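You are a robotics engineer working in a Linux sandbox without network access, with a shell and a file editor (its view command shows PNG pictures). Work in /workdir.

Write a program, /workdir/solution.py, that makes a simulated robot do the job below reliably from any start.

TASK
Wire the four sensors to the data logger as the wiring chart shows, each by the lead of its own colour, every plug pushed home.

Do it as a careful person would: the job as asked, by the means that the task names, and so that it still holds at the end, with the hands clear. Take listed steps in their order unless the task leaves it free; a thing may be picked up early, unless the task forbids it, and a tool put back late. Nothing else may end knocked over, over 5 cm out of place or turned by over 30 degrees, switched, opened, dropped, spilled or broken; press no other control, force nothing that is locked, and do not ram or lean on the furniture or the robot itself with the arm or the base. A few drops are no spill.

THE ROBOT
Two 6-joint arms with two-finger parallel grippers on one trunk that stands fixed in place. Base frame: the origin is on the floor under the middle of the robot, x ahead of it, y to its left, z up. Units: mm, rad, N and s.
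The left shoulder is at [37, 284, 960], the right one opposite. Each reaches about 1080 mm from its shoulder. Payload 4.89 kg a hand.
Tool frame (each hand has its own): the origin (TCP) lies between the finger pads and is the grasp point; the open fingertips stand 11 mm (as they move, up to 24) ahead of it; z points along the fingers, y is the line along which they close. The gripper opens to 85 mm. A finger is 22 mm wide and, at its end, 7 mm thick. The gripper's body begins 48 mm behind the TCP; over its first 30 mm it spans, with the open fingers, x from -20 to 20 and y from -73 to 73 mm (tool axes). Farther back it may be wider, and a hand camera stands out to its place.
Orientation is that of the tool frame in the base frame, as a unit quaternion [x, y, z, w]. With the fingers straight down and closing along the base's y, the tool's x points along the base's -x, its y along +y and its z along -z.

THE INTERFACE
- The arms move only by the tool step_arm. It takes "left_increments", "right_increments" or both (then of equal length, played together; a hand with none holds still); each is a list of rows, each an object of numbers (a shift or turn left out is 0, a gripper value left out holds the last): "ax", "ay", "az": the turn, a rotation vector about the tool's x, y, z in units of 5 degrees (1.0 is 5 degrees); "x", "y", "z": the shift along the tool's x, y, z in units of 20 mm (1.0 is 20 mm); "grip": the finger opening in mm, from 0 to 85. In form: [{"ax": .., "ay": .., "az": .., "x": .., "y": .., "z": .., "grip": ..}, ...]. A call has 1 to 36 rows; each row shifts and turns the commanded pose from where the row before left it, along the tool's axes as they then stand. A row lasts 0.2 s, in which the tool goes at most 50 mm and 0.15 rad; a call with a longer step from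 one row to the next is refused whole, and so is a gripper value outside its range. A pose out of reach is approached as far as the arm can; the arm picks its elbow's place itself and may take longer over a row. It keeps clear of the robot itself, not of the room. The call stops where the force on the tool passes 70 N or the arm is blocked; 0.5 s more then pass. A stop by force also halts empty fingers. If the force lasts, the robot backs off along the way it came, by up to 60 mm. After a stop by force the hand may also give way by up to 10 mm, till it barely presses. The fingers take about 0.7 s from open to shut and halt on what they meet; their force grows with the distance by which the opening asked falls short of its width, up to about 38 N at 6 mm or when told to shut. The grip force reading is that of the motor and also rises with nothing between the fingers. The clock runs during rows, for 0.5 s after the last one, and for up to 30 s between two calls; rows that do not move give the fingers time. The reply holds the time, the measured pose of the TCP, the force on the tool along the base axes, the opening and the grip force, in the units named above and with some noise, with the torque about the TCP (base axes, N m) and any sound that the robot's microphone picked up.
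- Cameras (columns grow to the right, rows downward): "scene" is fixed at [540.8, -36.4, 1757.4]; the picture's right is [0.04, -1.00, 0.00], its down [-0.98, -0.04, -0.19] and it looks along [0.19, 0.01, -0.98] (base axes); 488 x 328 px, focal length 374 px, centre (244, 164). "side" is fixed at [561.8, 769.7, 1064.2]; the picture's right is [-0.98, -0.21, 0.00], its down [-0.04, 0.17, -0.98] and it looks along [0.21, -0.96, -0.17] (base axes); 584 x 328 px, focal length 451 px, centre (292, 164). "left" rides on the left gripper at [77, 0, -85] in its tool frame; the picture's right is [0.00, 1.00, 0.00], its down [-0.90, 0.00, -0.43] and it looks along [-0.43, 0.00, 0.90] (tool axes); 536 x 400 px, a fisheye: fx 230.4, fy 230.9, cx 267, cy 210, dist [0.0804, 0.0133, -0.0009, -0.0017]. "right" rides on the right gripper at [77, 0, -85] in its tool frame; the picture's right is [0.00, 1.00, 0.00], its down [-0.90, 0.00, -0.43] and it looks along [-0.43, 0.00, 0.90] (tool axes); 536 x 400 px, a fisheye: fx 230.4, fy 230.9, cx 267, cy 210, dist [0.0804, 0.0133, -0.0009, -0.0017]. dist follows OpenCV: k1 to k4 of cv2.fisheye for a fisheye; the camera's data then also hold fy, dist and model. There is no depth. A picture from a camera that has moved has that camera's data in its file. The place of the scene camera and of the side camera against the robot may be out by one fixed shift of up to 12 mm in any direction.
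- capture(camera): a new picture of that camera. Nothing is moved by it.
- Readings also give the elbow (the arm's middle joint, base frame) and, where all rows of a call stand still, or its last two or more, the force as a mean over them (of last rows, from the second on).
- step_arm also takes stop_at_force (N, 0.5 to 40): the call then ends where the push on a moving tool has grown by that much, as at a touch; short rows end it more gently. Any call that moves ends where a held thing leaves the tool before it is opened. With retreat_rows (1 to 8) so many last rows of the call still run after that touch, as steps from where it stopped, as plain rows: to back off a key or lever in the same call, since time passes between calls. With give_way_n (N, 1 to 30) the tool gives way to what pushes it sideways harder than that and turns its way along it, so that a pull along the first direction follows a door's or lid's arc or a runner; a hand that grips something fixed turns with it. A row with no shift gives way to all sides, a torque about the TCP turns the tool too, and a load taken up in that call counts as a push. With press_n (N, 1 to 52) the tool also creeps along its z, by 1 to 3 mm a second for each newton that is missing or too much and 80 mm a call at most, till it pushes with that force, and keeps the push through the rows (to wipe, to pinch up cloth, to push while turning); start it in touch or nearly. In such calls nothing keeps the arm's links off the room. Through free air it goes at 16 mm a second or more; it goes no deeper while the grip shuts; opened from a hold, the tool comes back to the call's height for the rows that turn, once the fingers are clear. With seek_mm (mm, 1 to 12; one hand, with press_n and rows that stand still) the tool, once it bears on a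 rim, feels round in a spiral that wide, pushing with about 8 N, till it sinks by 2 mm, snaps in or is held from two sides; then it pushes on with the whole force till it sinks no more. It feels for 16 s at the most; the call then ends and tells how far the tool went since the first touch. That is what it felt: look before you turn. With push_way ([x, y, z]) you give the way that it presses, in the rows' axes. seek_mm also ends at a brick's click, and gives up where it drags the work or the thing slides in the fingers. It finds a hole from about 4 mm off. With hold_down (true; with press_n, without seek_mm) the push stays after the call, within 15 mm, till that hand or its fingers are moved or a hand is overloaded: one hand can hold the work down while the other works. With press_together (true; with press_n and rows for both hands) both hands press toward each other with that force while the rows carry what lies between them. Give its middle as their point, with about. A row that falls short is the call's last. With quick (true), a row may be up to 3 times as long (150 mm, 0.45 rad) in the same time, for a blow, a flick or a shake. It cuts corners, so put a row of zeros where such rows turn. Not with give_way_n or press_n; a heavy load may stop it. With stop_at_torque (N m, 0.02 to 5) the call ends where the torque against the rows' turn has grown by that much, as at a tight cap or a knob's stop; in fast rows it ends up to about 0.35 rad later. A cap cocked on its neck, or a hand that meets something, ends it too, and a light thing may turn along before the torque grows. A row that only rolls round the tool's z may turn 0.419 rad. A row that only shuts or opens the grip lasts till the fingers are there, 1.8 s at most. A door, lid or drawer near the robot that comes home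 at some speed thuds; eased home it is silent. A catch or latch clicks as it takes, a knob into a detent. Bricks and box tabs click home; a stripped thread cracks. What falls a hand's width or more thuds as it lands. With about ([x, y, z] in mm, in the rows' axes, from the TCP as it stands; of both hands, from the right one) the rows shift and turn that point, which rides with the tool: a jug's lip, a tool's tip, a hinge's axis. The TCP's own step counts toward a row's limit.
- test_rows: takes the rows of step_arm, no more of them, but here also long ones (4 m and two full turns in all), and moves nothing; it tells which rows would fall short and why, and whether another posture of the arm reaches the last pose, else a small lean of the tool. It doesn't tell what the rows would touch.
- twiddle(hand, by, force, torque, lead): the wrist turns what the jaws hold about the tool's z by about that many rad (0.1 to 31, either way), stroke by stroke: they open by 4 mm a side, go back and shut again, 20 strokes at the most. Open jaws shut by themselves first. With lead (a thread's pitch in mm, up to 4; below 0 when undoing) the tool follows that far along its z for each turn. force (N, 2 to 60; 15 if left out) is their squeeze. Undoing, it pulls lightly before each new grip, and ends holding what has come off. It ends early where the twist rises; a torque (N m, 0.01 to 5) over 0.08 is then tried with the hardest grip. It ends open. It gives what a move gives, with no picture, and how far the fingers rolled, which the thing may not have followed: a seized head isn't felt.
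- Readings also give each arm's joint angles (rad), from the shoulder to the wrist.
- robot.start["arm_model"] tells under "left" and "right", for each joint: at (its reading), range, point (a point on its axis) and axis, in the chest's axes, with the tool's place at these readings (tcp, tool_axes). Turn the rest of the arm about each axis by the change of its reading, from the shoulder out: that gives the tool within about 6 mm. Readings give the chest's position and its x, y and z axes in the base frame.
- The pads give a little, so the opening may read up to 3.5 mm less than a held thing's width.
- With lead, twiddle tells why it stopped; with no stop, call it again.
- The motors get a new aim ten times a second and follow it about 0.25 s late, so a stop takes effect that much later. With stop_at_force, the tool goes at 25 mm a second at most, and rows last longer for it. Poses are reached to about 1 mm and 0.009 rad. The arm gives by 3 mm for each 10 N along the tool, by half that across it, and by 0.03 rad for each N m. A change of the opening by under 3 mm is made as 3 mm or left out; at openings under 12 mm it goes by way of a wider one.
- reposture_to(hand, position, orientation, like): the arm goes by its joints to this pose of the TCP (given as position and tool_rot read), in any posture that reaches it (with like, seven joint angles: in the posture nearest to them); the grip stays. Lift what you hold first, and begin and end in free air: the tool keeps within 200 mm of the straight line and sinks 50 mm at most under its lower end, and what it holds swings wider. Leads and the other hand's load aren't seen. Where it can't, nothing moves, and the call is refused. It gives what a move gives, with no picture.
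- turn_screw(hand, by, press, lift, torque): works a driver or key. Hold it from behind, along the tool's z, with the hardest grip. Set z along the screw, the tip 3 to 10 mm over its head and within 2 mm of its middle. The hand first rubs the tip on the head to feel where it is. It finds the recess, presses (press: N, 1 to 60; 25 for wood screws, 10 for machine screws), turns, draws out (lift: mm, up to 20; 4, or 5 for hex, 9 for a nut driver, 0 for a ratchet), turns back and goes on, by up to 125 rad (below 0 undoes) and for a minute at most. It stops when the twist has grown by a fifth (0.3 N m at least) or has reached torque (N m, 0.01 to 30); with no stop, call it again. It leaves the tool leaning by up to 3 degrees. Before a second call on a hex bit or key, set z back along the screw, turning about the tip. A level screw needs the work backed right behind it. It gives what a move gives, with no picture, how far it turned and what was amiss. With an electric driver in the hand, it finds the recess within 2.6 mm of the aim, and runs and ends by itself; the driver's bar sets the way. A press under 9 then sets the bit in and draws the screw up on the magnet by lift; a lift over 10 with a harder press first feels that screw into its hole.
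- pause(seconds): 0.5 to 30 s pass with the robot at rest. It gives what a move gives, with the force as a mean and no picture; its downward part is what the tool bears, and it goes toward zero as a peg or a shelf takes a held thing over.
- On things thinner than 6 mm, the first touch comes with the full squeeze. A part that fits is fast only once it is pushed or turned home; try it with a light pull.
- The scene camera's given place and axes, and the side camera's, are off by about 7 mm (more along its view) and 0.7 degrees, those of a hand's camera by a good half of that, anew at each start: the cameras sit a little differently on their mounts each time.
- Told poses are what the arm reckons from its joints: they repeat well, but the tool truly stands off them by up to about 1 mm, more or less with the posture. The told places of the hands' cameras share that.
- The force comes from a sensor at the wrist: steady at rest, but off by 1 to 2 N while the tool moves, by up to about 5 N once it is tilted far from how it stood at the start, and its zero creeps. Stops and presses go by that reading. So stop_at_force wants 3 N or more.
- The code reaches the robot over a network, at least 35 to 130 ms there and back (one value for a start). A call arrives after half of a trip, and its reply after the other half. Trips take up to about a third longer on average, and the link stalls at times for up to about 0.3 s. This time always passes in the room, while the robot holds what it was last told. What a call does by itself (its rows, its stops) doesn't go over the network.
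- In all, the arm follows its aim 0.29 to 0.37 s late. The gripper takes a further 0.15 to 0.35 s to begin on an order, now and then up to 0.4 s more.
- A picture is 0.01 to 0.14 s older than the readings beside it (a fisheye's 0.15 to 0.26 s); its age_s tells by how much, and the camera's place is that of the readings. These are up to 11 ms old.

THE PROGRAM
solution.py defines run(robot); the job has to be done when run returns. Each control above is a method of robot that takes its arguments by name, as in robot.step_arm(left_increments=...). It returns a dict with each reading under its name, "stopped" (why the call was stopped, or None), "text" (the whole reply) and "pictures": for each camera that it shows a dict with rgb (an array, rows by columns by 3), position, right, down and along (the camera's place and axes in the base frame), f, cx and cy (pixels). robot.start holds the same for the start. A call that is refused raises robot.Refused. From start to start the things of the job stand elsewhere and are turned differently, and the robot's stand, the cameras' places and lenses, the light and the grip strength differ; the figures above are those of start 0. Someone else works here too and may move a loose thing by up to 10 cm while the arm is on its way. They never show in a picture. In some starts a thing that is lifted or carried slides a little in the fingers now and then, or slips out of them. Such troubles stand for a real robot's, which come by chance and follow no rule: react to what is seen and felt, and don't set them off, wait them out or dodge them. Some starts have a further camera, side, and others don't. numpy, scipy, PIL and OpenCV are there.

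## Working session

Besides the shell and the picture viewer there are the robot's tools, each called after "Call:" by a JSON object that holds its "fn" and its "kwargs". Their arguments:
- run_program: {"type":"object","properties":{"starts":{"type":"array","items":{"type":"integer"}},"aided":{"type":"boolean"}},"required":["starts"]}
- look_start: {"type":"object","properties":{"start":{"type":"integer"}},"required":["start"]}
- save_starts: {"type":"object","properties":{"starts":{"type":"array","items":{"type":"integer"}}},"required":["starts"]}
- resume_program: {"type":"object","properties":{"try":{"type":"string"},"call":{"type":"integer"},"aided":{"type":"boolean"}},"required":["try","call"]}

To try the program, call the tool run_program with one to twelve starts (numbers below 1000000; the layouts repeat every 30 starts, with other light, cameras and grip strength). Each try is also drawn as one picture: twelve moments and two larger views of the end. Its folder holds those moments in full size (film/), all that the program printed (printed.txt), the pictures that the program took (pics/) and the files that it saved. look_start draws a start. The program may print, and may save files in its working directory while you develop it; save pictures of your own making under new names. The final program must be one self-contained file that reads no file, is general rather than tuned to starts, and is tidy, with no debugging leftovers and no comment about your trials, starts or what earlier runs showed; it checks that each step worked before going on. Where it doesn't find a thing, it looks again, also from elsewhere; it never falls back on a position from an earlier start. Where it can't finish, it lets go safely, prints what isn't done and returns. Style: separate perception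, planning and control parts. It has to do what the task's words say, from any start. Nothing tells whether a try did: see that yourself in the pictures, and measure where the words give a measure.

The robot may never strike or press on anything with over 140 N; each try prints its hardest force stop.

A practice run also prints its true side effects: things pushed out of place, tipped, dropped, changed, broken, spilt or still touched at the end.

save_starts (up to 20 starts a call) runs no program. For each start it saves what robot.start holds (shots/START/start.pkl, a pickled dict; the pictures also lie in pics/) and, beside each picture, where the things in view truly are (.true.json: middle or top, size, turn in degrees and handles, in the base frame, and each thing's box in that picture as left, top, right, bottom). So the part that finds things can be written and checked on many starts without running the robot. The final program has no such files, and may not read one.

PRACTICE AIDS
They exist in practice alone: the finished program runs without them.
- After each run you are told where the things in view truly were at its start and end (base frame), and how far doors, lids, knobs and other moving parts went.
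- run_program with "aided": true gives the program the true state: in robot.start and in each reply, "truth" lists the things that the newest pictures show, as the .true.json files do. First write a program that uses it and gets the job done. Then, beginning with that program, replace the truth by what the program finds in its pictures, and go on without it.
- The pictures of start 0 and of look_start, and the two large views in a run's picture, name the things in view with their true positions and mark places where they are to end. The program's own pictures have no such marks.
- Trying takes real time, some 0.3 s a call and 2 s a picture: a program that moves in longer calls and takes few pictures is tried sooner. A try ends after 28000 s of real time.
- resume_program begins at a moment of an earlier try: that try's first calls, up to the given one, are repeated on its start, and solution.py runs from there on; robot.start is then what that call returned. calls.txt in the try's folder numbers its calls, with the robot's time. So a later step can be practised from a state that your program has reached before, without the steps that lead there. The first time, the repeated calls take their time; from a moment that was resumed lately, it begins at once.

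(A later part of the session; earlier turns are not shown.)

```bash
cd /workdir; cat src/45_leads.py src/47_cords.py src/50_space.py
```

```text
# =============================================================================
# Perception: plugs
# =============================================================================

@dataclass(frozen=True)
class Plug:
    colour: str
    middle: np.ndarray
    axis: np.ndarray

    def at(self, along):
        return self.middle + np.multiply.outer(along, self.axis)

    def in_base(self, pose):
        return Plug(self.colour, pose.to_base(self.middle), pose.axes @ self.axis)

    def in_local(self, pose):
        return Plug(self.colour, pose.to_local(self.middle), self.axis @ pose.axes)


def plug_patterns(headings):
    """Weights on cells of 1 mm that answer to a plug's colour and to its dark strain relief."""
    down, right = np.mgrid[-38:39, -38:39]
    for heading in np.radians(headings):
        along = -down * np.cos(heading) - right * np.sin(heading)
        aside = np.abs(down * np.sin(heading) - right * np.cos(heading))

        def zone(first, last, inner, outer):
            cells = (along >= first) & (along <= last) & (aside >= inner) & (aside <= outer)
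            return cells / cells.sum()

        colour = (zone(BODY_REAR + 2, BODY_FRONT - 2, 0, 5.5) - 0.7 * zone(BODY_REAR, BODY_FRONT, 9.5, 13)
                  - 0.4 * zone(BODY_FRONT + 5, PIN_TIP + 4, 0, 7) - 0.4 * zone(PLUG_REAR, BODY_REAR - 5, 0, 7)
                  + 0.3 * zone(-37, PLUG_REAR - 3, 0, 2))
        yield colour, 0.6 * zone(PLUG_REAR + 1, BODY_REAR - 3, 0, 2.5)


def plug_candidates(view, frame, region, colours):
    """The plugs that seem to lie on the bench within a grid, as (score, plug)."""
    points = region.points() + PLUG_RADIUS * UP
    near = np.linalg.norm((points - view.camera.position)[..., :2], axis=2) < 300.0
    usable = view.sample(view.clear, points) * near * (frame.to_local(points)[..., 0] < 0)
    dark = usable * np.clip(1.6 - 2.6 * view.sample(view.image, points).max(axis=2), 0, 1).astype(np.float32)
    headings = np.arange(0.0, 360.0, 7.5)
    patterns = np.array(list(plug_patterns(headings)), np.float32)
    found = []
    for colour in colours:
        tint = (usable * np.clip(view.sample(view.tints[colour], points) / 0.55, 0, 1)).astype(np.float32)
        bulk = cv2.blur(tint, (9, 9))
        bulk[(bulk < 0.78) | (cv2.blur(tint, (41, 41)) > 0.6)] = 0
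        layers = np.pad(np.stack([tint, dark * (1 - tint)]), ((0, 0), (60, 60), (60, 60)))
        labels, _ = ndimage.label(bulk)
        for rows, columns in ndimage.find_objects(labels):
            if max(rows.stop - rows.start, columns.stop - columns.start) > 90:
                continue
            patch = layers[:, rows.start + 18:rows.stop + 102, columns.start + 18:columns.stop + 102]
            scores = np.array([sum(cv2.matchTemplate(layer, weights, cv2.TM_CCORR)
                                   for layer, weights in zip(patch, pattern)) for pattern in patterns])
            while scores.max() > 0.85:
                turn, row, column = np.unravel_index(np.argmax(scores), scores.shape)
                middle = region.point(rows.start + row - 4, columns.start + column - 4) + PLUG_RADIUS * UP
                found.append((scores.max(), Plug(colour, middle, frame.axes @ level(headings[turn]))))
                scores[:, max(row - 12, 0):row + 13, max(column - 12, 0):column + 13] = 0
    return found


def plug_rims(plug, part):
    """Points on the rims of a part of a plug; the part lists each rim's place along the axis and its radius."""
    aside = unit(np.cross(UP, plug.axis))
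    angles = np.linspace(0, 2 * np.pi, 20, endpoint=False)
    ring = np.outer(np.cos(angles), aside) + np.outer(np.sin(angles), np.cross(plug.axis, aside))
    return np.vstack([plug.at(along) + radius * ring for along, radius in part])


def depth_inside(view, plug, part, pixels):
    """How many pixels inside the outline of a part of the plug each pixel lies."""
    rims = view.project(plug_rims(plug, part))
    outline = rims[cv2.convexHull(rims.astype(np.float32), returnPoints=False)[:, 0]]
    edges = np.roll(outline, -1, axis=0) - outline
    inward = edges[:, ::-1] * (-1, 1) / (np.linalg.norm(edges, axis=1, keepdims=True) + 1e-9)
    return (pixels @ inward.T - (outline * inward).sum(axis=1)).min(axis=1)


def body_cover(view, plug, pixels):
    """The share of each pixel that would show the colour of the plug's body or of the start of its cord."""
    depth = depth_inside(view, plug, BODY, pixels)
    lens = (view.camera.position - plug.middle) @ plug.axis
    if lens < BODY_REAR:
        depth = np.maximum(np.minimum(depth, -depth_inside(view, plug, RELIEF, pixels)),
                           depth_inside(view, plug, CORD_START, pixels))
    elif lens > BODY_FRONT:
        depth = np.minimum(depth, -depth_inside(view, plug, COLLAR, pixels))
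    return 0.5 + 0.5 * np.tanh(depth / 1.0)


def body_evidence(view, plug, margin):
    """The pixels in and around the plug's body that nothing hides, and how much of its colour they show."""
    corners = view.project(plug.middle + box_corners(*[(-22, 22)] * 3))
    low = np.maximum(corners.min(axis=0), 0).astype(int)
    high = np.minimum(corners.max(axis=0), view.clear.shape[::-1]).astype(int)
    pixels = np.mgrid[low[0]:max(low[0], high[0]), low[1]:max(low[1], high[1])].reshape(2, -1).T
    scale = view.focal[0] / np.linalg.norm(plug.middle - view.camera.position)
    depth = depth_inside(view, plug, BODY, pixels) / scale
    at = tuple(pixels.T[::-1])
    foreign = np.max([view.tints[colour][at] for colour in COLOURS if colour != plug.colour], axis=0) > 0.3
    keep = (depth > -margin) & (view.clear[at] > 0) & ~foreign
    tint, core = view.tints[plug.colour][at], depth > 2.0
    if not core.any() or keep[core].mean() < 0.4:
        return None
    full = max(np.percentile(tint[core & keep], 70), 0.4)
    return pixels[keep], np.clip(tint[keep] / full * 1.4 - 0.2, 0, 1)


def fit_plug(views, guess, spread=(8.0, 8.0, 2.0, 20.0, 6.0)):
    """The plug whose body best matches the views, and the share of it that fails to match (NaN if it is hidden).

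    `spread` tells how far the guess may be off along, aside and up (mm) and in heading and tilt.
    Colour beside the body counts half as a mismatch, since the lead's other plug may lie there.
    """
    aside = unit(np.cross(UP, guess.axis))
    axes = np.array([guess.axis, aside, np.cross(guess.axis, aside)])

    def moved(values):
        change = values * spread
        return Plug(guess.colour, guess.middle + change[:3] @ axes, unit([1.0, *np.radians(change[3:])] @ axes))

    values = np.zeros(5)
    for margin in (6.0, 3.0):
        evidence = [(view, found) for view in views if (found := body_evidence(view, moved(values), margin))]
        if not evidence:
            return guess, np.nan

        def misfits(trial):
            plug = moved(trial)
            return np.concatenate([body_cover(view, plug, pixels) - seen for view, (pixels, seen) in evidence]
                                  + [trial])

        values = optimize.least_squares(misfits, values, ftol=1e-3, xtol=1e-3, max_nfev=20).x
    plug = moved(values)
    covers = [(body_cover(view, plug, pixels) > 0.5, seen > 0.5) for view, (pixels, seen) in evidence]
    return plug, np.median([((cover & ~seen).sum() + 0.5 * (seen & ~cover).sum()) / max(cover.sum(), 1)
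                            for cover, seen in covers])


def find_plug_again(view, plug):
    """A plug as a close view shows it; None if it is no longer about where it lay."""
    seen, mismatch = fit_plug([view], plug, spread=(5.0, 5.0, 0.1, 12.0, 0.3))
    return seen if mismatch < 0.33 and np.linalg.norm(seen.middle - plug.middle) < 7.0 else None


def nearest_views(views, point):
    """The views that show a point, the nearest first, without those that are too far off to add anything."""
    def distance(view):
        return np.linalg.norm(view.camera.position - point)

    showing = sorted((view for view in views if view.sees(point)), key=distance)
    return [view for view in showing if distance(view) < distance(showing[0]) + 110.0]


def find_plugs(views, frame, region, colours=COLOURS):
    """The plugs that lie on the bench within a grid, the surest first."""
    candidates = [found for view in views for found in plug_candidates(view, frame, region, colours)]
    plugs = []

    def known(plug):
        return any(np.linalg.norm(plug.at(-2.0) - other.at(-2.0)) < 11.0 for other in plugs)

    for _, guess in sorted(candidates, key=lambda found: -found[0]):
        if not known(guess):
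            plug, mismatch = fit_plug(nearest_views(views, guess.middle)[:3], guess)
            if mismatch < 0.25 and not known(plug) and frame.to_local(plug.middle)[0] < 2.0 - PLUG_RADIUS:
                plugs.append(plug)
    return plugs


def plug_gap(views, home):
    """How far a plug stands short of its place in a socket: infinite if it isn't there, NaN if no view tells."""
    seen, mismatch = fit_plug(nearest_views(views, home.middle)[:3], home, spread=(4.0, 0.3, 0.15, 3.0, 3.0))
    if np.isnan(mismatch):
        return np.nan
    return (home.middle - seen.middle) @ home.axis if mismatch < 0.6 else np.inf


# =============================================================================
# Perception: cords and the bench as a whole
# =============================================================================

COURSE_STEP, HANGING = 6.0, 10.0
DIMMEST_PLUG = {"red": 0.68, "yellow": 0.76, "green": 0.52, "blue": 0.66}


@dataclass(frozen=True, eq=False)
class LooseEnd:
    """A plug on the bench, the course of its cord, and for each step of that whether another lead lies over it."""
    plug: Plug
    course: np.ndarray
    crossed: np.ndarray

    def cover(self, step=0):
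        """1 if another lead lies over this step of the course, falling to 0 if the next does so 150 mm on."""
        steps = np.flatnonzero(self.crossed[step:])
        return max(0.0, 1.0 - steps[0] * COURSE_STEP / 150.0) if len(steps) else 0.0


@dataclass(frozen=True)
class Scene:
    """The loose ends, the points of each colour's cord, the bench's edge and the plugs that are not quite home."""
    ends: list
    cords: dict
    edge: float
    unseated: dict = None

    def ends_of(self, colour):
        return [end for end in self.ends if end.plug.colour == colour]


def outline_mask(view, shapes, grow):
    """1 on the pixels that show these convex shapes, each given by its points."""
    mask = np.zeros(view.clear.shape, np.uint8)
    for points in shapes:
        cv2.fillConvexPoly(mask, cv2.convexHull(np.rint(view.project(points)).astype(np.int32)), 1)
    return cv2.dilate(mask, disc(2 * grow + 1))


def mark_sensor(view, colour, corners):
    """Note where a sensor shows, and take the colour off its shaded faces so that its plug stands out."""
    view.backdrop[colour] = outline_mask(view, [corners], 1)
    view.tints[colour][(view.backdrop[colour] > 0) & (view.image.max(axis=2) < DIMMEST_PLUG[colour])] = 0.0


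def plug_body(plug):
    return plug_rims(plug, ((BODY_REAR - 1.0, PLUG_RADIUS + 1.0), (COLLAR_FRONT, PLUG_RADIUS + 1.0)))


def find_cords(views, region, plugs):
    """For each colour, the points on and over the bench where its cord is.

    A point counts where two views show colour that nothing else explains and no view shows bare bench.
    """
    shown, bare = [], []
    for view in views:
        tinted = np.dstack([view.tints[colour] > 0.28 for colour in COLOURS]).astype(np.uint8)
        sensors = np.dstack([view.backdrop[colour] for colour in COLOURS])
        known = sensors | np.dstack([outline_mask(view, [plug_body(plug) for plug in plugs if plug.colour == colour], 2)
                                     for colour in COLOURS])
        on_light = cv2.blur(view.image.min(axis=2), (15, 15)) > 0.38
        hidden = np.maximum(outline_mask(view, map(plug_body, plugs), 0), view.clear == 0)
        shown.append((tinted * (1 - known) * (view.clear * on_light)[..., None]).astype(np.float32))
        bare.append(((1 - cv2.dilate(tinted | sensors, disc(3))) * (1 - hidden)[..., None]).astype(np.float32))

    cords = {colour: [] for colour in COLOURS}
    for height in np.arange(CORD_RADIUS, SOCKET_HEIGHT + 10.0, 3.0):
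        points = region.points() + height * UP
        votes, vetoes, watchers = 0, 0, 0
        for view, colours, blank in zip(views, shown, bare):
            near = (np.linalg.norm(points - view.camera.position, axis=2) < 420.0)[..., None]
            votes += near & (view.sample(colours, points) > 0.5)
            vetoes += near & (view.sample(blank, points) > 0.7)
            watchers += near & (view.sample(view.clear, points) > 0.5)[..., None]
        lying = height == CORD_RADIUS
        found = (vetoes == 0) & (votes >= (np.clip(watchers, 1, 2) if lying else 2))
        for k, colour in enumerate(COLOURS):
            cords[colour].append(points[found[..., k]])
            for view, colours in zip(views, shown if lying else []):
                pixels = np.clip(np.rint(view.project(cords[colour][0])).astype(int), 0, np.array(view.clear.shape[::-1]) - 1)
                explained = np.zeros(view.clear.shape, np.uint8)
                explained[pixels[:, 1], pixels[:, 0]] = 1
                colours[..., k] *= 1 - cv2.dilate(explained, disc(7))
    return {colour: np.vstack(points) for colour, points in cords.items()}


def trace_cord(points, start, direction):
    """The course of a cord through its points, from a place on it and in a direction."""
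    course = [start]
    while len(course) * COURSE_STEP < CORD_LENGTH and len(points):
        offsets = (points - course[-1]) * (1.0, 1.0, 0.6)
        distances = np.linalg.norm(offsets, axis=1) + 1e-9
        ahead = offsets @ direction / distances
        cones = ((distances > 4.0) & (distances < reach) & (ahead > cone)
                 for reach, cone in ((12.0, 0.6), (26.0, 0.85), (16.0, 0.0)))
        near = next((cone for cone in cones if cone.sum() >= 2), None)
        if near is None:
            break
        aim = np.average(points[near], axis=0, weights=np.exp(3.0 * ahead[near]))
        direction = unit((aim - course[-1]) * (1.0, 1.0, 0.6))
        course.append(course[-1] + COURSE_STEP * unit(aim - course[-1]))
        points = points[np.linalg.norm(points - course[-2], axis=1) > 4.0]
    return np.array(course)


def overhead_view(views, point):
    """Of the views that show a point, the one that looks down on it most steeply; None if none shows it."""
    return max((view for view in views if view.sees(point)), default=None,
               key=lambda view: unit(view.camera.position - point)[2])


def find_crossings(views, colour, course, cords):
    """For each step of a course, whether another cord hangs over it or hides it by lying across it."""
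    others = np.vstack([points for other, points in cords.items() if other != colour])
    crossed = np.zeros(len(course), bool)
    for k, (point, onward) in enumerate(zip(course, np.diff(course, axis=0))):
        above = others[np.linalg.norm((others - point)[:, :2], axis=1) < 4.5, 2] - point[2]
        view = overhead_view(views, point) if len(above) else None
        if (above > HANGING).sum() >= 3:
            crossed[k] = True
        elif view is not None:
            patch = Grid.around(point, unit(onward), unit(np.cross(UP, onward)), COURSE_STEP + 1, 8.0, 0.5).points()
            own = view.sample(view.tints[colour], patch).max(axis=1)
            foreign = np.max([view.sample(view.tints[c], patch).max(axis=1) for c in COLOURS if c != colour], axis=0)
            crossed[k] = ((own < 0.2) & (foreign > 0.4)).any()
    return crossed


def find_cord_piece(view, piece):
    """A short piece of lying cord, given as a plug, shifted sideways to where the view shows it; None if it doesn't."""
    patch = Grid.around(piece.middle, piece.axis, unit(np.cross(UP, piece.axis)), 12.0, 24.0, 0.5)
    profile = view.sample(view.tints[piece.colour] * view.clear, patch.points()).mean(axis=0)
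    profile = ndimage.gaussian_filter1d(profile, 2.0)
    column = np.argmax(profile * (1.0 - 0.5 * np.linspace(-1, 1, len(profile)) ** 2))
    return replace(piece, middle=patch.point(patch.shape[0] // 2, column)) if profile[column] > 0.3 else None


def find_bench_edge(views, frame):
    """The place of the bench's front edge in the bench frame: where its light top ends."""
    strip = Grid.around(frame.to_base([-250.0, 0.0, 0.0]), -frame.axes[:, 0], frame.axes[:, 1], 300, 400, 2.0)
    points = strip.points()
    seen = sum(view.sample(view.clear, points).sum(axis=1) for view in views)
    light = sum((view.sample(view.clear, points) * (view.sample(view.image, points).min(axis=2) > 0.55)).sum(axis=1)
                for view in views)
    on_bench = (light > 0.3 * seen) & (seen > 20)
    return frame.to_local(strip.point(np.argmin(np.append(on_bench, False)), 0))[0]


def settled(plug, frame):
    """The plug laid flat on the bench, unless it clearly rests on something."""
    height = frame.to_local(plug.middle)[2] - PLUG_RADIUS
    if height > 2.0:
        return plug
    return Plug(plug.colour, plug.middle - height * UP, level(heading_of(plug.axis)))


def read_bench(views, frame, seated):
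    """The loose plugs and all cords, given the plugs that sit in sockets."""
    edge = find_bench_edge(views, frame)

    def region(cell, margin):
        middle = frame.to_base([edge / 2, 0.0, 0.0])
        return Grid.around(middle, -frame.axes[:, 0], -frame.axes[:, 1], 2 * margin - edge, 2 * (WORK_ASIDE + margin), cell)

    plugs = [settled(plug, frame) for plug in find_plugs(views, frame, region(1.0, 30.0))
             if frame.to_local(plug.middle)[0] > edge]
    cords = find_cords(views, region(2.0, -2.0), plugs + seated)
    ends = []
    for plug in plugs:
        onward = trace_cord(cords[plug.colour], plug.at(PLUG_REAR) - 3.0 * UP, -plug.axis)
        course = np.vstack([plug.at(np.arange(PLUG_REAR + COURSE_STEP, BODY_FRONT, COURSE_STEP)[::-1]), onward])
        ends.append(LooseEnd(plug, course, find_crossings(views, plug.colour, course, cords)))
    return Scene(ends, cords, edge)


# =============================================================================
# Planning: reach and room
# =============================================================================

SHOULDER_AXIS = np.array([60.0, 420.0, 960.0])
ARM_SPAN, WRIST_ASIDE, WRIST_LINK, HAND_LENGTH = 805.0, 134.0, 100.0, 242.0
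MOST_TWIST, MOST_HEADING = 165.0, 135.0


def spare_reach(hand, pose):
    """By how many mm the arm could stretch beyond this pose; negative if it can't take it."""
    wrist = pose.to_base([0.0, 0.0, -HAND_LENGTH]) - SHOULDER_AXIS * (1.0, SIDE[hand], 1.0)
    azimuth = heading_of(wrist) + SIDE[hand] * np.degrees(np.arcsin(WRIST_ASIDE / np.hypot(*wrist[:2])))
    sideways = level(azimuth + 90.0)
    link = unit(np.cross(pose.axes[:, 2], sideways))
    if -link @ pose.axes[:, 0] < np.cos(np.radians(MOST_TWIST)):
        return -1.0
    return ARM_SPAN - np.linalg.norm(wrist + SIDE[hand] * WRIST_ASIDE * sideways - WRIST_LINK * link)


@lru_cache(maxsize=None)
def hand_points(opening):
    """Points along the edges of the hand, in the tool frame."""
    points = []
    for part in finger_parts(opening) + PALM + CAMERA_AND_WRIST:
        spacing = 5.0 if part[:, 2].max() > -60 else 14.0
        faces = part[spatial.ConvexHull(part).simplices]
        for start, end in zip(faces.reshape(-1, 3), np.roll(faces, 1, axis=1).reshape(-1, 3)):
            points.append(np.linspace(start, end, int(np.linalg.norm(end - start) / spacing) + 2))
    return np.unique(np.round(np.vstack(points), 1), axis=0)


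@dataclass
class Rig:
    """The equipment: its frame on the bench, its sockets and those of them that hold a plug."""
    frame: Pose
    sockets: dict
    filled: dict

    @property
    def inward(self):
        return self.frame.axes[:, 0]

    def plug_in(self, name, colour, gap=0.0):
        return Plug(colour, self.sockets[name] - (COLLAR_FRONT + gap) * self.inward, self.inward)

    def sensor_box(self, colour):
        place = self.frame.to_local(self.sockets[colour])[1]
        return np.array([0.0, place - 31.0, 0.0]), np.array([65.0, place + 31.0, 76.0])

    def boxes(self):
        """The logger, the chart behind it, the sensors with what stands on them, and the things to either side."""
        sensors = [self.sensor_box(colour) for colour in COLOURS]
        towers = [(low + (12.0, 5.0, 0.0), high + (0.0, -5.0, 130.0)) for low, high in sensors]
        return [((0, -108, 0), (90, 108, 110)), ((110, -600, 0), (500, 600, 280)), *sensors, *towers,
                ((-250, WORK_ASIDE, 0), (110, 900, 90)), ((-250, -900, 0), (110, -WORK_ASIDE, 90))]

    def room(self, pose, opening, but=None):
        """The least distance of the hand from the equipment and from the plugs in it, but for one socket's."""
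        points = pose.to_base(hand_points(round(opening)))
        local = self.frame.to_local(points)
        near = (local[:, 0] > -70.0) | (np.abs(local[:, 1]) > WORK_ASIDE - 30.0)
        distances = [np.array([30.0]), local[hand_points(round(opening))[:, 2] < -40.0, 2] - 14.0]
        distances += [box_distance(local[near], *box) for box in self.boxes()]
        distances += [segment_distance(points[near], *self.plug_in(name, colour).at([PLUG_REAR + 5, BODY_FRONT]))
                      - PLUG_RADIUS for name, colour in self.filled.items() if name != but]
        return np.concatenate(distances).min()


def poses_between(start, goal, step):
    """Poses along a straight line, turned through heading, pitch and roll so that the wrist never winds up."""
    first, last = tool_angles(start.axes), tool_angles(goal.axes)
    count = int(max(1, np.ceil(np.linalg.norm(goal.position - start.position) / step),
                    np.ceil(np.abs(last - first).sum() / min(7.5, step / 2.5 + 1.0))))
    return [Pose(start.position + share * (goal.position - start.position), tool_axes(*(first + share * (last - first))))
            for share in np.arange(1, count + 1) / count]


def plan_route(rig, hand, start, goal, opening, height):
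    """Waypoints that cross at `height` over the bench and clear of the equipment: the best of a few ways."""
    def drawn_back(pose, distance):
        depth, _, above = rig.frame.to_local(pose.position)
        return pose.shifted(min(0.0, -distance - depth) * rig.inward + max(0.0, height - above) * UP)

    def margin(route):
        poses = [pose for a, b in zip([start] + route, route) for pose in poses_between(a, b, 25.0)]
        return min(min(rig.room(pose, opening) - room_wanted, spare_reach(hand, pose) + 5.0) for pose in poses)

    room_wanted = min(12.0, rig.room(start, opening) - 1.0, rig.room(goal, opening) - 1.0)
    routes = []
    for distance in (0.0, 60.0, 100.0, 150.0, 200.0):
        routes.append([drawn_back(start, distance), drawn_back(goal, distance), goal])
        if margin(routes[-1]) >= 0.0:
            return routes[-1]
    return max(routes, key=margin)


def lens_pose(frame, lens, heading, pitch, roll=0.0):
    """The pose of a hand whose camera is at a place in the bench frame."""
    axes = frame.axes @ tool_axes(heading, pitch, roll)
    return Pose(frame.to_base(lens) - axes @ LENS_PLACE, axes)
```

```bash
cd /workdir; cat src/60_actions.py src/65_planner.py
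```

```text
# =============================================================================
# Planning: grasps and the poses that follow from them
# =============================================================================

PAD_HALF, FINGER_THICKNESS, FINGER_TAPER, ON_BODY, ON_FRONT = 11.0, 7.0, 1.5, -3.0, 9.0
HOVER, RELEASE_OPENING, READY_GAP, READY_RISE, PIN_CLEAR = 45.0, 22.0, 75.0, 17.0, 16.0

# A lead that is held up by one plug: the height at which it swings free, and how far behind the other plug hangs.
FREE_HEIGHT, LANDED_HEIGHT, TRAIL = 460.0, 320.0, 78.0


@dataclass(frozen=True)
class Grasp:
    """How a hand takes a lying plug: `turn` is its heading against the plug's, `along` the place of its pads."""
    hand: str
    pitch: float
    roll: float = 0.0
    turn: float = 0.0
    opening: float = RELEASE_OPENING
    along: float = ON_BODY

    def pose(self, plug, bench):
        """The open hand round the plug, with its lowest corner on the bench."""
        heading, roll = heading_of(plug.axis) + self.turn, np.radians(self.roll)
        axes, centre = tool_axes(heading, self.pitch, self.roll), plug.at(self.along)
        depth = (centre[2] - bench - (self.opening / 2 + FINGER_THICKNESS) * abs(np.sin(roll))) / np.cos(roll)
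        edge = (centre - PAD_HALF * np.cos(np.radians(self.pitch)) * level(heading)
                + depth * (np.sin(roll) * level(heading + 90.0) - np.cos(roll) * UP))
        return Pose(edge - axes @ [PAD_HALF, 0.0, fingertip(self.opening)], axes)

    def holds(self, plug, pose):
        """The plug in the tool frame once the pads, shut at this pose, have turned it straight."""
        centre, axis = pose.to_local(plug.at(self.along)) * (1, 0, 1), unit(plug.axis @ pose.axes * (1, 0, 1))
        return Plug(plug.colour, centre - self.along * axis, axis)

    def usual_hold(self):
        lying = Plug("", PLUG_RADIUS * UP, AHEAD)
        return self.holds(lying, self.pose(lying, 0.0))


@dataclass(frozen=True)
class Action:
    """One use of a hand; the target is a socket's name or the place to lay what is taken.

    wire: push a plug into a socket. With `aloft`, first lift its whole lead off the bench and carry the plug there.
    reseat: push home a plug that stands in its socket.
    move, clear: lay a plug elsewhere, to get at it or to keep it from being covered.
    pull, haul: take a piece of cord, given as a plug, and drag or lift it.
    """
    kind: str
    plug: Plug
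    grasp: Grasp
    target: object
    aloft: Plug = None


def holding_pose(held, goal, roll=0.0):
    """The pose of a hand that holds a plug so as to bring it to the goal, rolled about the plug."""
    pitch = np.degrees(np.arctan2(held.axis[2], -held.axis[0]))
    heading = heading_of(goal.axis)
    if abs(pitch) > 90.0:
        pitch, heading = wrap(pitch + 180.0), heading + 180.0
    axes = tool_axes(heading, pitch, roll)
    return Pose(goal.middle - axes @ held.middle, axes)


def backed_off(pose, distance):
    return pose.shifted(-distance * pose.axes[:, 2])


def ready_offset(rig, name):
    """From a socket to where the held plug is looked at: never in front of a sensor of its own colour."""
    aside = -48.0 * np.sign(rig.frame.to_local(rig.sockets[name])[1]) if name in COLOURS else 0.0
    return rig.frame.axes @ (-READY_GAP, aside, READY_RISE)


def plan_insertion(rig, hand, held, name):
    """The cost of pushing a held plug into a socket and the pose at its end, or None."""
    best = None
    for roll in (0.0, 8.0, -8.0, 16.0, -16.0, 24.0, -24.0, 32.0, -32.0):
        cost = abs(roll) / 12.0
        if best is not None and cost >= best[0]:
            break
        pose = holding_pose(held, rig.plug_in(name, held.colour), roll)
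        spare = min(spare_reach(hand, pose.shifted(5.0 * rig.inward)), spare_reach(hand, backed_off(pose, HOVER)))
        room = min(rig.room(backed_off(pose, back), RELEASE_OPENING, but=name) for back in (0, 15)) if spare > 0 else 0
        cost += max(0.0, 30.0 - spare) / 20.0 + max(0.0, 6.0 - room) / 3.0
        if room > 2.0 and (best is None or cost < best[0]):
            best = (cost, pose)
    return best


def plan_lift(hand, start, goal):
    """Waypoints that draw a lead up as straight as the arm can, take it across and set its lower plug down."""
    upright = start.shifted((goal.position[2] - start.position[2]) * UP)
    top = next((pose for pose in [upright] + poses_between(upright, goal, 25.0) if spare_reach(hand, pose) > 10.0), goal)
    return [backed_off(start, HOVER), top, goal, goal.shifted((LANDED_HEIGHT - FREE_HEIGHT) * UP)]


# =============================================================================
# Planning: what to do next
# =============================================================================

PITCHES = (10.0, 15.0, 20.0, 25.0, 30.0)
TURNS_AND_OPENINGS = ((0.0, 20.0), (0.0, 27.0), (12.0, 25.0), (-12.0, 25.0), (24.0, 31.0), (-24.0, 31.0))
CLEAN, MOST_CLEARING, MOST_RESEATING = 3.0, 2, 2


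def cheapest(options):
    """Of options that are (cost, thing) or None, the cheapest; None if there is none."""
    return min(filter(None, options), key=lambda option: option[0], default=None)


def hanging_outline(rig, names):
    """The part of the bench, in its frame, over which a lead between two sockets comes to hang."""
    first, second = (rig.frame.to_local(rig.sockets[name])[1] for name in names)
    sag = np.sqrt(max((CORD_LENGTH / 2 - 30.0) ** 2 - ((first - second) / 2) ** 2 - SOCKET_HEIGHT ** 2, 0.0))
    return np.float32([(0, first), (-55, first), (-55 - sag, (first + second) / 2), (-55, second), (0, second)])


def curl(end):
    """1 if the lead bends round to the left of this plug, -1 if to its right."""
    steps = np.diff(end.course[::3], axis=0)
    return 1.0 if np.cross(steps[:-1], steps[1:])[:, 2].sum() < 0 else -1.0


def trailed(end, step, shift):
    """Where a plug comes to lie if it follows its cord while that is pulled at one step of its course."""
    path = np.vstack([end.course[:step + 1], end.course[step] + shift])
    lengths = np.append(0.0, np.cumsum(np.linalg.norm(np.diff(path, axis=0), axis=1)))
    front, rear = (np.array([np.interp(np.linalg.norm(shift) + back, lengths, path[:, k]) for k in range(3)])
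                   for back in (0.0, 40.0))
    axis = level(heading_of(front - rear))
    return Plug(end.plug.colour, np.append(front[:2], end.plug.middle[2]) - 5.0 * axis, axis)


class Planner:
    """Chooses the next action from one look at the bench and from what was tried since the last plug went home.

    `tried` lists those actions, each with whether it worked. The more went wrong, the more chance has a say.
    """

    def __init__(self, rig, scene, wiring, tried, random):
        self.rig, self.scene, self.tried, self.random = rig, scene, tried, random
        self.frame, self.bench = rig.frame, rig.frame.position[2]
        self.leads = {colour: (wiring[colour], colour) for colour in COLOURS}
        self.open = {colour: [name for name in names if name not in rig.filled] for colour, names in self.leads.items()}
        self.outlines = {colour: hanging_outline(rig, names) for colour, names in self.leads.items()}
        self.traces = {colour: np.unique(np.round(points[:, :2] / 4.0), axis=0) * 4.0
                       for colour, points in scene.cords.items()}
        self.insertions = {}

    def next_action(self):
        """Finish a lead that is half wired, else begin the one that is least in the way of the others."""
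        if option := cheapest(self._reseat(name, plug) for name, plug in self.scene.unseated.items()):
            return option[1]
        options = []
        for colour in sorted((colour for colour in COLOURS if self.open[colour]), key=self._delay):
            if options and cheapest(options)[0] < self._delay(colour):
                break
            if option := self._advance(colour):
                options.append((option[0] + self._delay(colour), option[1]))
        if not options:
            return None
        action = cheapest(options)[1]
        clearing = action.kind == "wire" and self._clear_way(action.plug.colour)
        return clearing[1] if clearing else action

    def refuges(self, action, held, carried):
        """Where to lay what is in the hand after an action has failed: a free spot near by, or where it lay."""
        if action.kind not in ("wire", "move", "clear", "reseat"):
            return []
        found = self._first_fit(action.grasp.hand, held, self._spots(action.plug, carried, 0.0))
        return ([found[1]] if found else []) + ([] if action.kind == "reseat" else [action.plug])

    # ---- what has been tried

    def _chance(self):
        return 0.15 * min(len(self.tried), 8) * self.random.random()

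    def _count(self, colour, *kinds):
        return sum(action.plug.colour == colour and action.kind in kinds for action, _ in self.tried)

    def _setbacks(self, kind, plug):
        """The actions of this kind that have failed on a plug or piece of cord at this place."""
        return [action for action, worked in self.tried if not worked and action.kind == kind
                and action.plug.colour == plug.colour and np.linalg.norm(action.plug.middle - plug.middle) < 15.0]

    # ---- places

    def _under(self, plug, colour):
        """Whether a plug lies where the lead of this colour is to hang."""
        return any(cv2.pointPolygonTest(self.outlines[colour], (float(depth), float(across)), True) > -20.0
                   for depth, across, _ in self.frame.to_local(plug.at([-15.0, 10.0])))

    def _buried_by(self, colour):
        """The other leads that would have no free plug left once this one is wired."""
        return [other for other in COLOURS if other != colour and (ends := self.scene.ends_of(other))
                and all(self._under(end.plug, colour) or end.cover() > 0.7 for end in ends)
                and any(self._under(end.plug, colour) for end in ends)]

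    def _delay(self, colour):
        """The cost of turning to this lead now."""
        covered = sum(self._under(end.plug, colour) for end in self.scene.ends if end.plug.colour != colour)
        return (6.0 * (len(self.open[colour]) - 1) + 2.5 * len(self._buried_by(colour)) + 0.7 * covered
                + 0.5 * self._count(colour, "wire", "move", "pull", "haul"))

    def _tautness(self, colour, point):
        """How much cord it takes to reach a point from the plug of this lead that is wired; 0 if none is."""
        return max((np.linalg.norm(point - self.rig.plug_in(name, colour).at(PLUG_REAR))
                    for name in self.leads[colour] if name in self.rig.filled), default=0.0)

    def _spot(self, colour, depth, across, heading):
        return Plug(colour, self.frame.to_base([depth, across, PLUG_RADIUS]), self.frame.axes @ level(heading))

    def _crowd(self, spot, moving, own=0.3):
        """How much cords and plugs would be in the way at a spot; `moving` are the plugs that will have left."""
        stretch = spot.at([-25.0, 15.0])[:, :2]
        cords = sum((own if colour == spot.colour else 1.0) * (segment_distance(points, *stretch) < 26.0).sum()
                    for colour, points in self.traces.items())
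        plugs = np.reshape([end.plug.at([-20.0, 0.0, 20.0]) for end in self.scene.ends
                            if not any(end.plug is plug for plug in moving)], (-1, 3))
        return min(cords / 5.0, 4.0) + 3.0 * (segment_distance(plugs[:, :2], *stretch) < 34.0).any()

    def _remoteness(self, spot):
        """How badly a spot lies for wiring: by the faces, by the edge, or turned out of a hand's reach."""
        depth, across, _ = self.frame.to_local(spot.middle)
        reached = abs(heading_of(spot.axis)) < MOST_HEADING - 15.0 and any(
            self._insertion(hand, pitch, name) is not None
            and spare_reach(hand, backed_off(Grasp(hand, pitch).pose(spot, self.bench), HOVER)) > 25.0
            for hand in HANDS for pitch in (20.0, 10.0) for name in self.open[spot.colour])
        return ((0.0 if reached else 3.0) + max(0.0, depth + 100.0) / 25.0 + max(0.0, abs(across) - 290.0) / 40.0
                + max(0.0, self.scene.edge + 70.0 - depth) / 25.0)

    def _spots(self, plug, start, least_way):
        """Places where the plug could be laid, coming from `start`, as (cost, plug there), the cheapest first."""
        anchors = [self.rig.plug_in(name, colour) for name, colour in self.rig.filled.items() if colour == plug.colour]
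        tail = anchors[0].at(-130.0) if anchors else start.at(-150.0)
        spots = []
        for place in itertools.product((-200, -175, -150, -125, -100), range(-270, 271, 30), range(-90, 91, 30)):
            spot = self._spot(plug.colour, *place)
            way = np.linalg.norm(spot.middle - start.middle)
            if way < least_way or any(np.linalg.norm(spot.middle - a.middle) > 0.8 * CORD_LENGTH for a in anchors):
                continue
            bend = abs(wrap(heading_of(spot.axis) - heading_of(spot.middle - tail)))
            trailing = self.frame.to_local(spot.at(-100.0 if anchors else -220.0))[0]
            spots.append((self._crowd(spot, [plug]) + self._remoteness(spot) + way / 150.0 + (bend / 70.0) ** 2
                          + max(0.0, self.scene.edge + 15.0 - trailing) / 25.0 + self._chance(), spot))
        return sorted(spots, key=lambda entry: entry[0])

    def _first_fit(self, hand, held, spots):
        """The first of the rated spots at which the hand can lay the held plug."""
        for cost, spot in spots:
            pose = holding_pose(held, spot)
            if (abs(tool_angles(pose.axes)[0]) <= MOST_HEADING
                    and min(spare_reach(hand, pose), spare_reach(hand, pose.shifted(70.0 * UP))) > 5.0
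                    and self.rig.room(pose, RELEASE_OPENING) > 8.0):
                return cost, spot
        return None

    def _landing(self, end, name, grasp):
        """The cost of setting down the other plug of a lifted lead, and where the held plug is for that."""
        colour, side, held = end.plug.colour, curl(end), grasp.usual_hold()
        socket, other = (self.frame.to_local(self.rig.sockets[n])[1]
                         for n in sorted(self.leads[colour], key=lambda n: n != name))
        moving, spots = [own.plug for own in self.scene.ends_of(colour)], []
        for depth, aside in itertools.product((-185, -170, -155, -140, -125, -110), range(120, 281, 20)):
            spot = self._spot(colour, depth, socket + side * aside, side * (aside / 3.0 + 15.0))
            around = [replace(spot, middle=spot.middle + 12.0 * level(way)) for way in (0.0, 120.0, 240.0)]
            spots.append((np.mean([self._crowd(near, moving, own=0.0) for near in around]) + self._remoteness(spot)
                          + abs(aside - 180.0) / 150.0 + (0.0 if side * (other - socket) > 0 else 1.0), spot))
        for cost, spot in sorted(spots, key=lambda entry: entry[0]):
            for heading in (-35.0, -60.0, -10.0):
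                axis = self.frame.axes @ level(side * heading)
                aloft = Plug(colour, spot.middle + TRAIL * axis + FREE_HEIGHT * UP, axis)
                if spare_reach(grasp.hand, holding_pose(held, aloft)) > 15.0:
                    return 0.7 * cost, aloft
        return None

    # ---- grasps

    def _grasps(self, kind, plug, grasps):
        """Those of the grasps that can be made, as (cost, grasp), the cheapest first."""
        along = np.arange(PLUG_REAR + 2, PIN_TIP, 3.0)
        others = [end.plug.at(along) for end in self.scene.ends if end.plug is not plug]
        radii = np.tile(np.where((along > BODY_REAR + 4) & (along < COLLAR_FRONT - 4), PLUG_RADIUS, 3.5), len(others))
        others = np.reshape(others, (-1, 3))
        cords = np.vstack([points[segment_distance(points, *plug.at([-65.0, 25.0])) > 8.0]
                           if colour == plug.colour else points for colour, points in self.scene.cords.items()])
        cords = cords[np.linalg.norm(cords - plug.middle, axis=1) < 90.0]
        failed = [action.grasp for action in self._setbacks(kind, plug)]
        rated = []
        for grasp in grasps:
            pose = grasp.pose(plug, self.bench)
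            spare = min(spare_reach(grasp.hand, pose), spare_reach(grasp.hand, backed_off(pose, HOVER)))
            if spare < 0 or abs(wrap(heading_of(plug.axis) + grasp.turn)) > MOST_HEADING:
                continue
            width = grasp.opening / 2 + FINGER_THICKNESS
            swept = ((-PAD_HALF, -width, -60.0), (PAD_HALF, width, fingertip(grasp.opening)))
            to_cords = box_distance(pose.to_local(cords), *swept)
            to_plugs = (box_distance(pose.to_local(others), *swept) - radii - FINGER_TAPER).min(initial=10.0)
            cost = (min(0.5 * (to_cords < -0.5).sum(), 6.0) + min(0.04 * (to_cords < 3.0).sum(), 0.6)
                    + 0.3 * max(0.0, 3.0 - to_plugs) + (4.0 if to_plugs < -2.0 else 0.0)
                    + abs(grasp.pitch - 20.0) / 25.0 + (0.6 if grasp.pitch > 25.0 else 0.0) + abs(grasp.roll) / 7.0
                    + abs((grasp.turn + 90) % 180 - 90) / 24.0 + (0.3 if grasp.opening < 24.0 else 0.0)
                    + (0.7 if grasp.along == ON_FRONT else 0.0)
                    + max(0.0, 25.0 - spare) / 30.0 + 1.3 * len(failed) + failed.count(grasp) + self._chance())
            rated.append((cost, grasp, pose))
        for cost, grasp, pose in sorted(rated, key=lambda entry: entry[0]):
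            if min(self.rig.room(backed_off(pose, back), grasp.opening) for back in (0.0, 20.0, HOVER)) > 2.0:
                yield cost, grasp

    def _cord_grasps(self, kind, piece):
        """For each hand, its best grasp on a piece of cord."""
        for hand in HANDS:
            grasps = [Grasp(hand, 10.0, 0.0, turn, opening, 0.0) for turn in (0.0, 180.0) for opening in (17.0, 24.0)]
            yield from itertools.islice(self._grasps(kind, piece, grasps), 1)

    def _insertion(self, hand, pitch, name):
        """The cost of putting a plug, taken at this pitch, into a socket; None if that can't be done."""
        if (hand, pitch, name) not in self.insertions:
            found = plan_insertion(self.rig, hand, Grasp(hand, pitch).usual_hold(), name)
            failures = sum(action.kind in ("wire", "reseat") and (action.grasp.hand, action.target) == (hand, name)
                           for action, _ in self.tried)
            self.insertions[hand, pitch, name] = found and found[0] + 0.5 * failures
        return self.insertions[hand, pitch, name]

    # ---- actions, each as (cost, action) or None

    def _advance(self, colour):
        """Wire a plug of this lead if that can be done cleanly, else make that possible."""
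        ends = self.scene.ends_of(colour)[:len(self.open[colour])]
        if option := cheapest(self._wire(end, name, hand) for end in ends for name in self.open[colour] for hand in HANDS):
            return option
        options = [option for end in ends for option in (self._move("move", end), self._pull(end))]
        if not any(options):
            options = [self._haul(colour)]
        option = cheapest(options)
        return option and (CLEAN + option[0] / 2, option[1])

    def _wire(self, end, name, hand):
        plug, first = end.plug, len(self.open[end.plug.colour]) == 2
        cover = (1.5 if first else 5.0) * end.cover()
        limit = CLEAN + 0.7 * self._count(plug.colour, "move", "pull", "haul") - cover
        grasps = [Grasp(hand, pitch, roll, turn, opening) for pitch in PITCHES
                  if self._insertion(hand, pitch, name) is not None
                  for roll in (0.0, 6.0, -6.0) for turn, opening in TURNS_AND_OPENINGS]
        clean = itertools.takewhile(lambda option: option[0] < limit, self._grasps("wire", plug, grasps))
        best = cheapest((cost + cover + self._insertion(hand, grasp.pitch, name), grasp)
                        for cost, grasp in itertools.islice(clean, 12))
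        landing = best and (self._landing(end, name, best[1]) if first else (0.0, None))
        return landing and (best[0] + landing[0], Action("wire", plug, best[1], name, landing[1]))

    def _reseat(self, name, plug):
        if len(self._setbacks("reseat", plug)) >= MOST_RESEATING:
            return None
        return cheapest((cost, Action("reseat", plug, Grasp(hand, pitch), name)) for hand in HANDS
                        for pitch in (20.0, 10.0) if (cost := self._insertion(hand, pitch, name)) is not None)

    def _clear_way(self, colour):
        """Move a plug of a lead that this one would bury."""
        if sum(action.kind == "clear" for action, _ in self.tried) >= MOST_CLEARING:
            return None
        option = cheapest(self._move("clear", end, colour) for other in self._buried_by(colour)
                          for end in self.scene.ends_of(other))
        return option if option and option[0] < 2 * CLEAN else None

    def _move(self, kind, end, making_way_for=None):
        plug = end.plug
        spots = self._spots(plug, plug, 40.0)
        if making_way_for:
            coming = [colour for colour in COLOURS if colour != plug.colour and self.open[colour]]
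            spots = sorted(((cost + sum(self._under(spot, colour) for colour in coming), spot) for cost, spot in spots
                            if not self._under(spot, making_way_for)), key=lambda entry: entry[0])
        grasps = [Grasp(hand, pitch, roll, way + turn, opening, along)
                  for hand in HANDS for pitch in (10.0, 20.0, 30.0) for roll in (0.0, 9.0, -9.0)
                  for way in (0.0, 180.0) for turn, opening in TURNS_AND_OPENINGS for along in (ON_BODY, ON_FRONT)]
        best, families = None, set()
        for cost, grasp in self._grasps(kind, plug, grasps):
            family = (grasp.hand, grasp.pitch, abs(grasp.turn) > 90.0)
            if not spots or best is not None and cost + spots[0][0] >= best[0]:
                break
            if family in families:
                continue
            families.add(family)
            found = self._first_fit(grasp.hand, grasp.holds(plug, grasp.pose(plug, self.bench)), spots)
            best = cheapest([best, found and (cost + found[0], Action(kind, plug, grasp, found[1]))])
        return best and (best[0] + 4.0 * end.cover(), best[1])

    def _piece(self, colour, point, direction):
        return Plug(colour, np.append(point[:2], self.bench + CORD_RADIUS), level(heading_of(direction)))

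    def _doubled(self, end, step):
        """Whether another part of the same cord runs so close to this step that the fingers would take both."""
        half_way = max(0, int(0.9 * CORD_LENGTH / COURSE_STEP) - step)
        parts = [other.course[:half_way] for other in self.scene.ends_of(end.plug.colour) if other is not end]
        return (np.linalg.norm(np.vstack([end.course[step + 6:], *parts]) - end.course[step], axis=1) < 16.0).any()

    def _pull(self, end):
        """Draw a plug out by its cord, from under other cords or away from the faces."""
        plug, course, options = end.plug, end.course, []
        hanging = np.vstack([points[points[:, 2] > self.bench + 12.0, :2] for points in self.scene.cords.values()])
        for step in range(8, min(len(course) - 2, 44), 3):
            if course[step, 2] > self.bench + 8.0:
                continue
            piece = self._piece(plug.colour, course[step], course[step - 2] - course[step + 2])
            slack = max(0.8 * (CORD_LENGTH - step * COURSE_STEP), self._tautness(plug.colour, piece.middle))
            for cost, grasp in self._cord_grasps("pull", piece):
                pose = grasp.pose(piece, self.bench)
                for turn, distance in itertools.product((0, 35, -35, 70, -70), (60.0, 100.0, 140.0)):
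                    shift = -distance * level(heading_of(piece.axis) + turn)
                    goal = replace(piece, middle=piece.middle + shift)
                    if (not self.scene.edge + 20.0 < self.frame.to_local(goal.middle)[0] < -70.0
                            or self._tautness(plug.colour, goal.middle) > slack
                            or spare_reach(grasp.hand, pose.shifted(shift + HOVER * UP)) < 5.0):
                        continue
                    outcomes = (replace(plug, middle=plug.middle + shift), trailed(end, step, shift))
                    in_the_way = (segment_distance(hanging, piece.middle[:2], goal.middle[:2]) < 22.0).sum()
                    options.append((cost + np.mean([self._crowd(spot, [plug]) + self._remoteness(spot) for spot in outcomes])
                                    + min(in_the_way / 10.0, 3.0) + 3.0 * end.cover(step) + step / 40.0
                                    + 2.5 * self._doubled(end, step)
                                    + distance / 200.0 + abs(turn) / 150.0, Action("pull", piece, grasp, goal)))
        return cheapest(options)

    def _haul(self, colour):
        """Lift the part of a cord that lies farthest from its wired plug or nearest the edge toward the middle."""
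        points, options = self.scene.cords[colour], []
        points = points[points[:, 2] < self.bench + 4.0]
        for point in points[::12]:
            near = points[np.linalg.norm(points - point, axis=1) < 11.0]
            depth, across, _ = self.frame.to_local(near.mean(axis=0))
            if len(near) < 10 or depth < self.scene.edge + 18.0:
                continue
            piece = self._piece(colour, near.mean(axis=0), np.linalg.svd(near - near.mean(axis=0))[2][0])
            merit = min(depth - self.scene.edge, 80.0) / 40.0 - self._tautness(colour, point) / 100.0
            places = [self.frame.to_base([goal, across + aside, CORD_RADIUS])
                      for goal in (-90.0, -130.0, -170.0) for aside in (0.0, 50.0, -50.0, 100.0, -100.0)]
            spots = [replace(piece, middle=place) for place in places if np.linalg.norm(place - point) > 80.0
                     and self._tautness(colour, place) < self._tautness(colour, point) + 20.0]
            spots = sorted(((self._crowd(spot, []) + self._chance(), spot) for spot in spots), key=lambda e: e[0])
            for cost, grasp in self._cord_grasps("haul", piece):
                found = self._first_fit(grasp.hand, grasp.holds(piece, grasp.pose(piece, self.bench)), spots)
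                options.append(found and (cost + merit + found[0], Action("haul", piece, grasp, found[1])))
        return cheapest(options)
```

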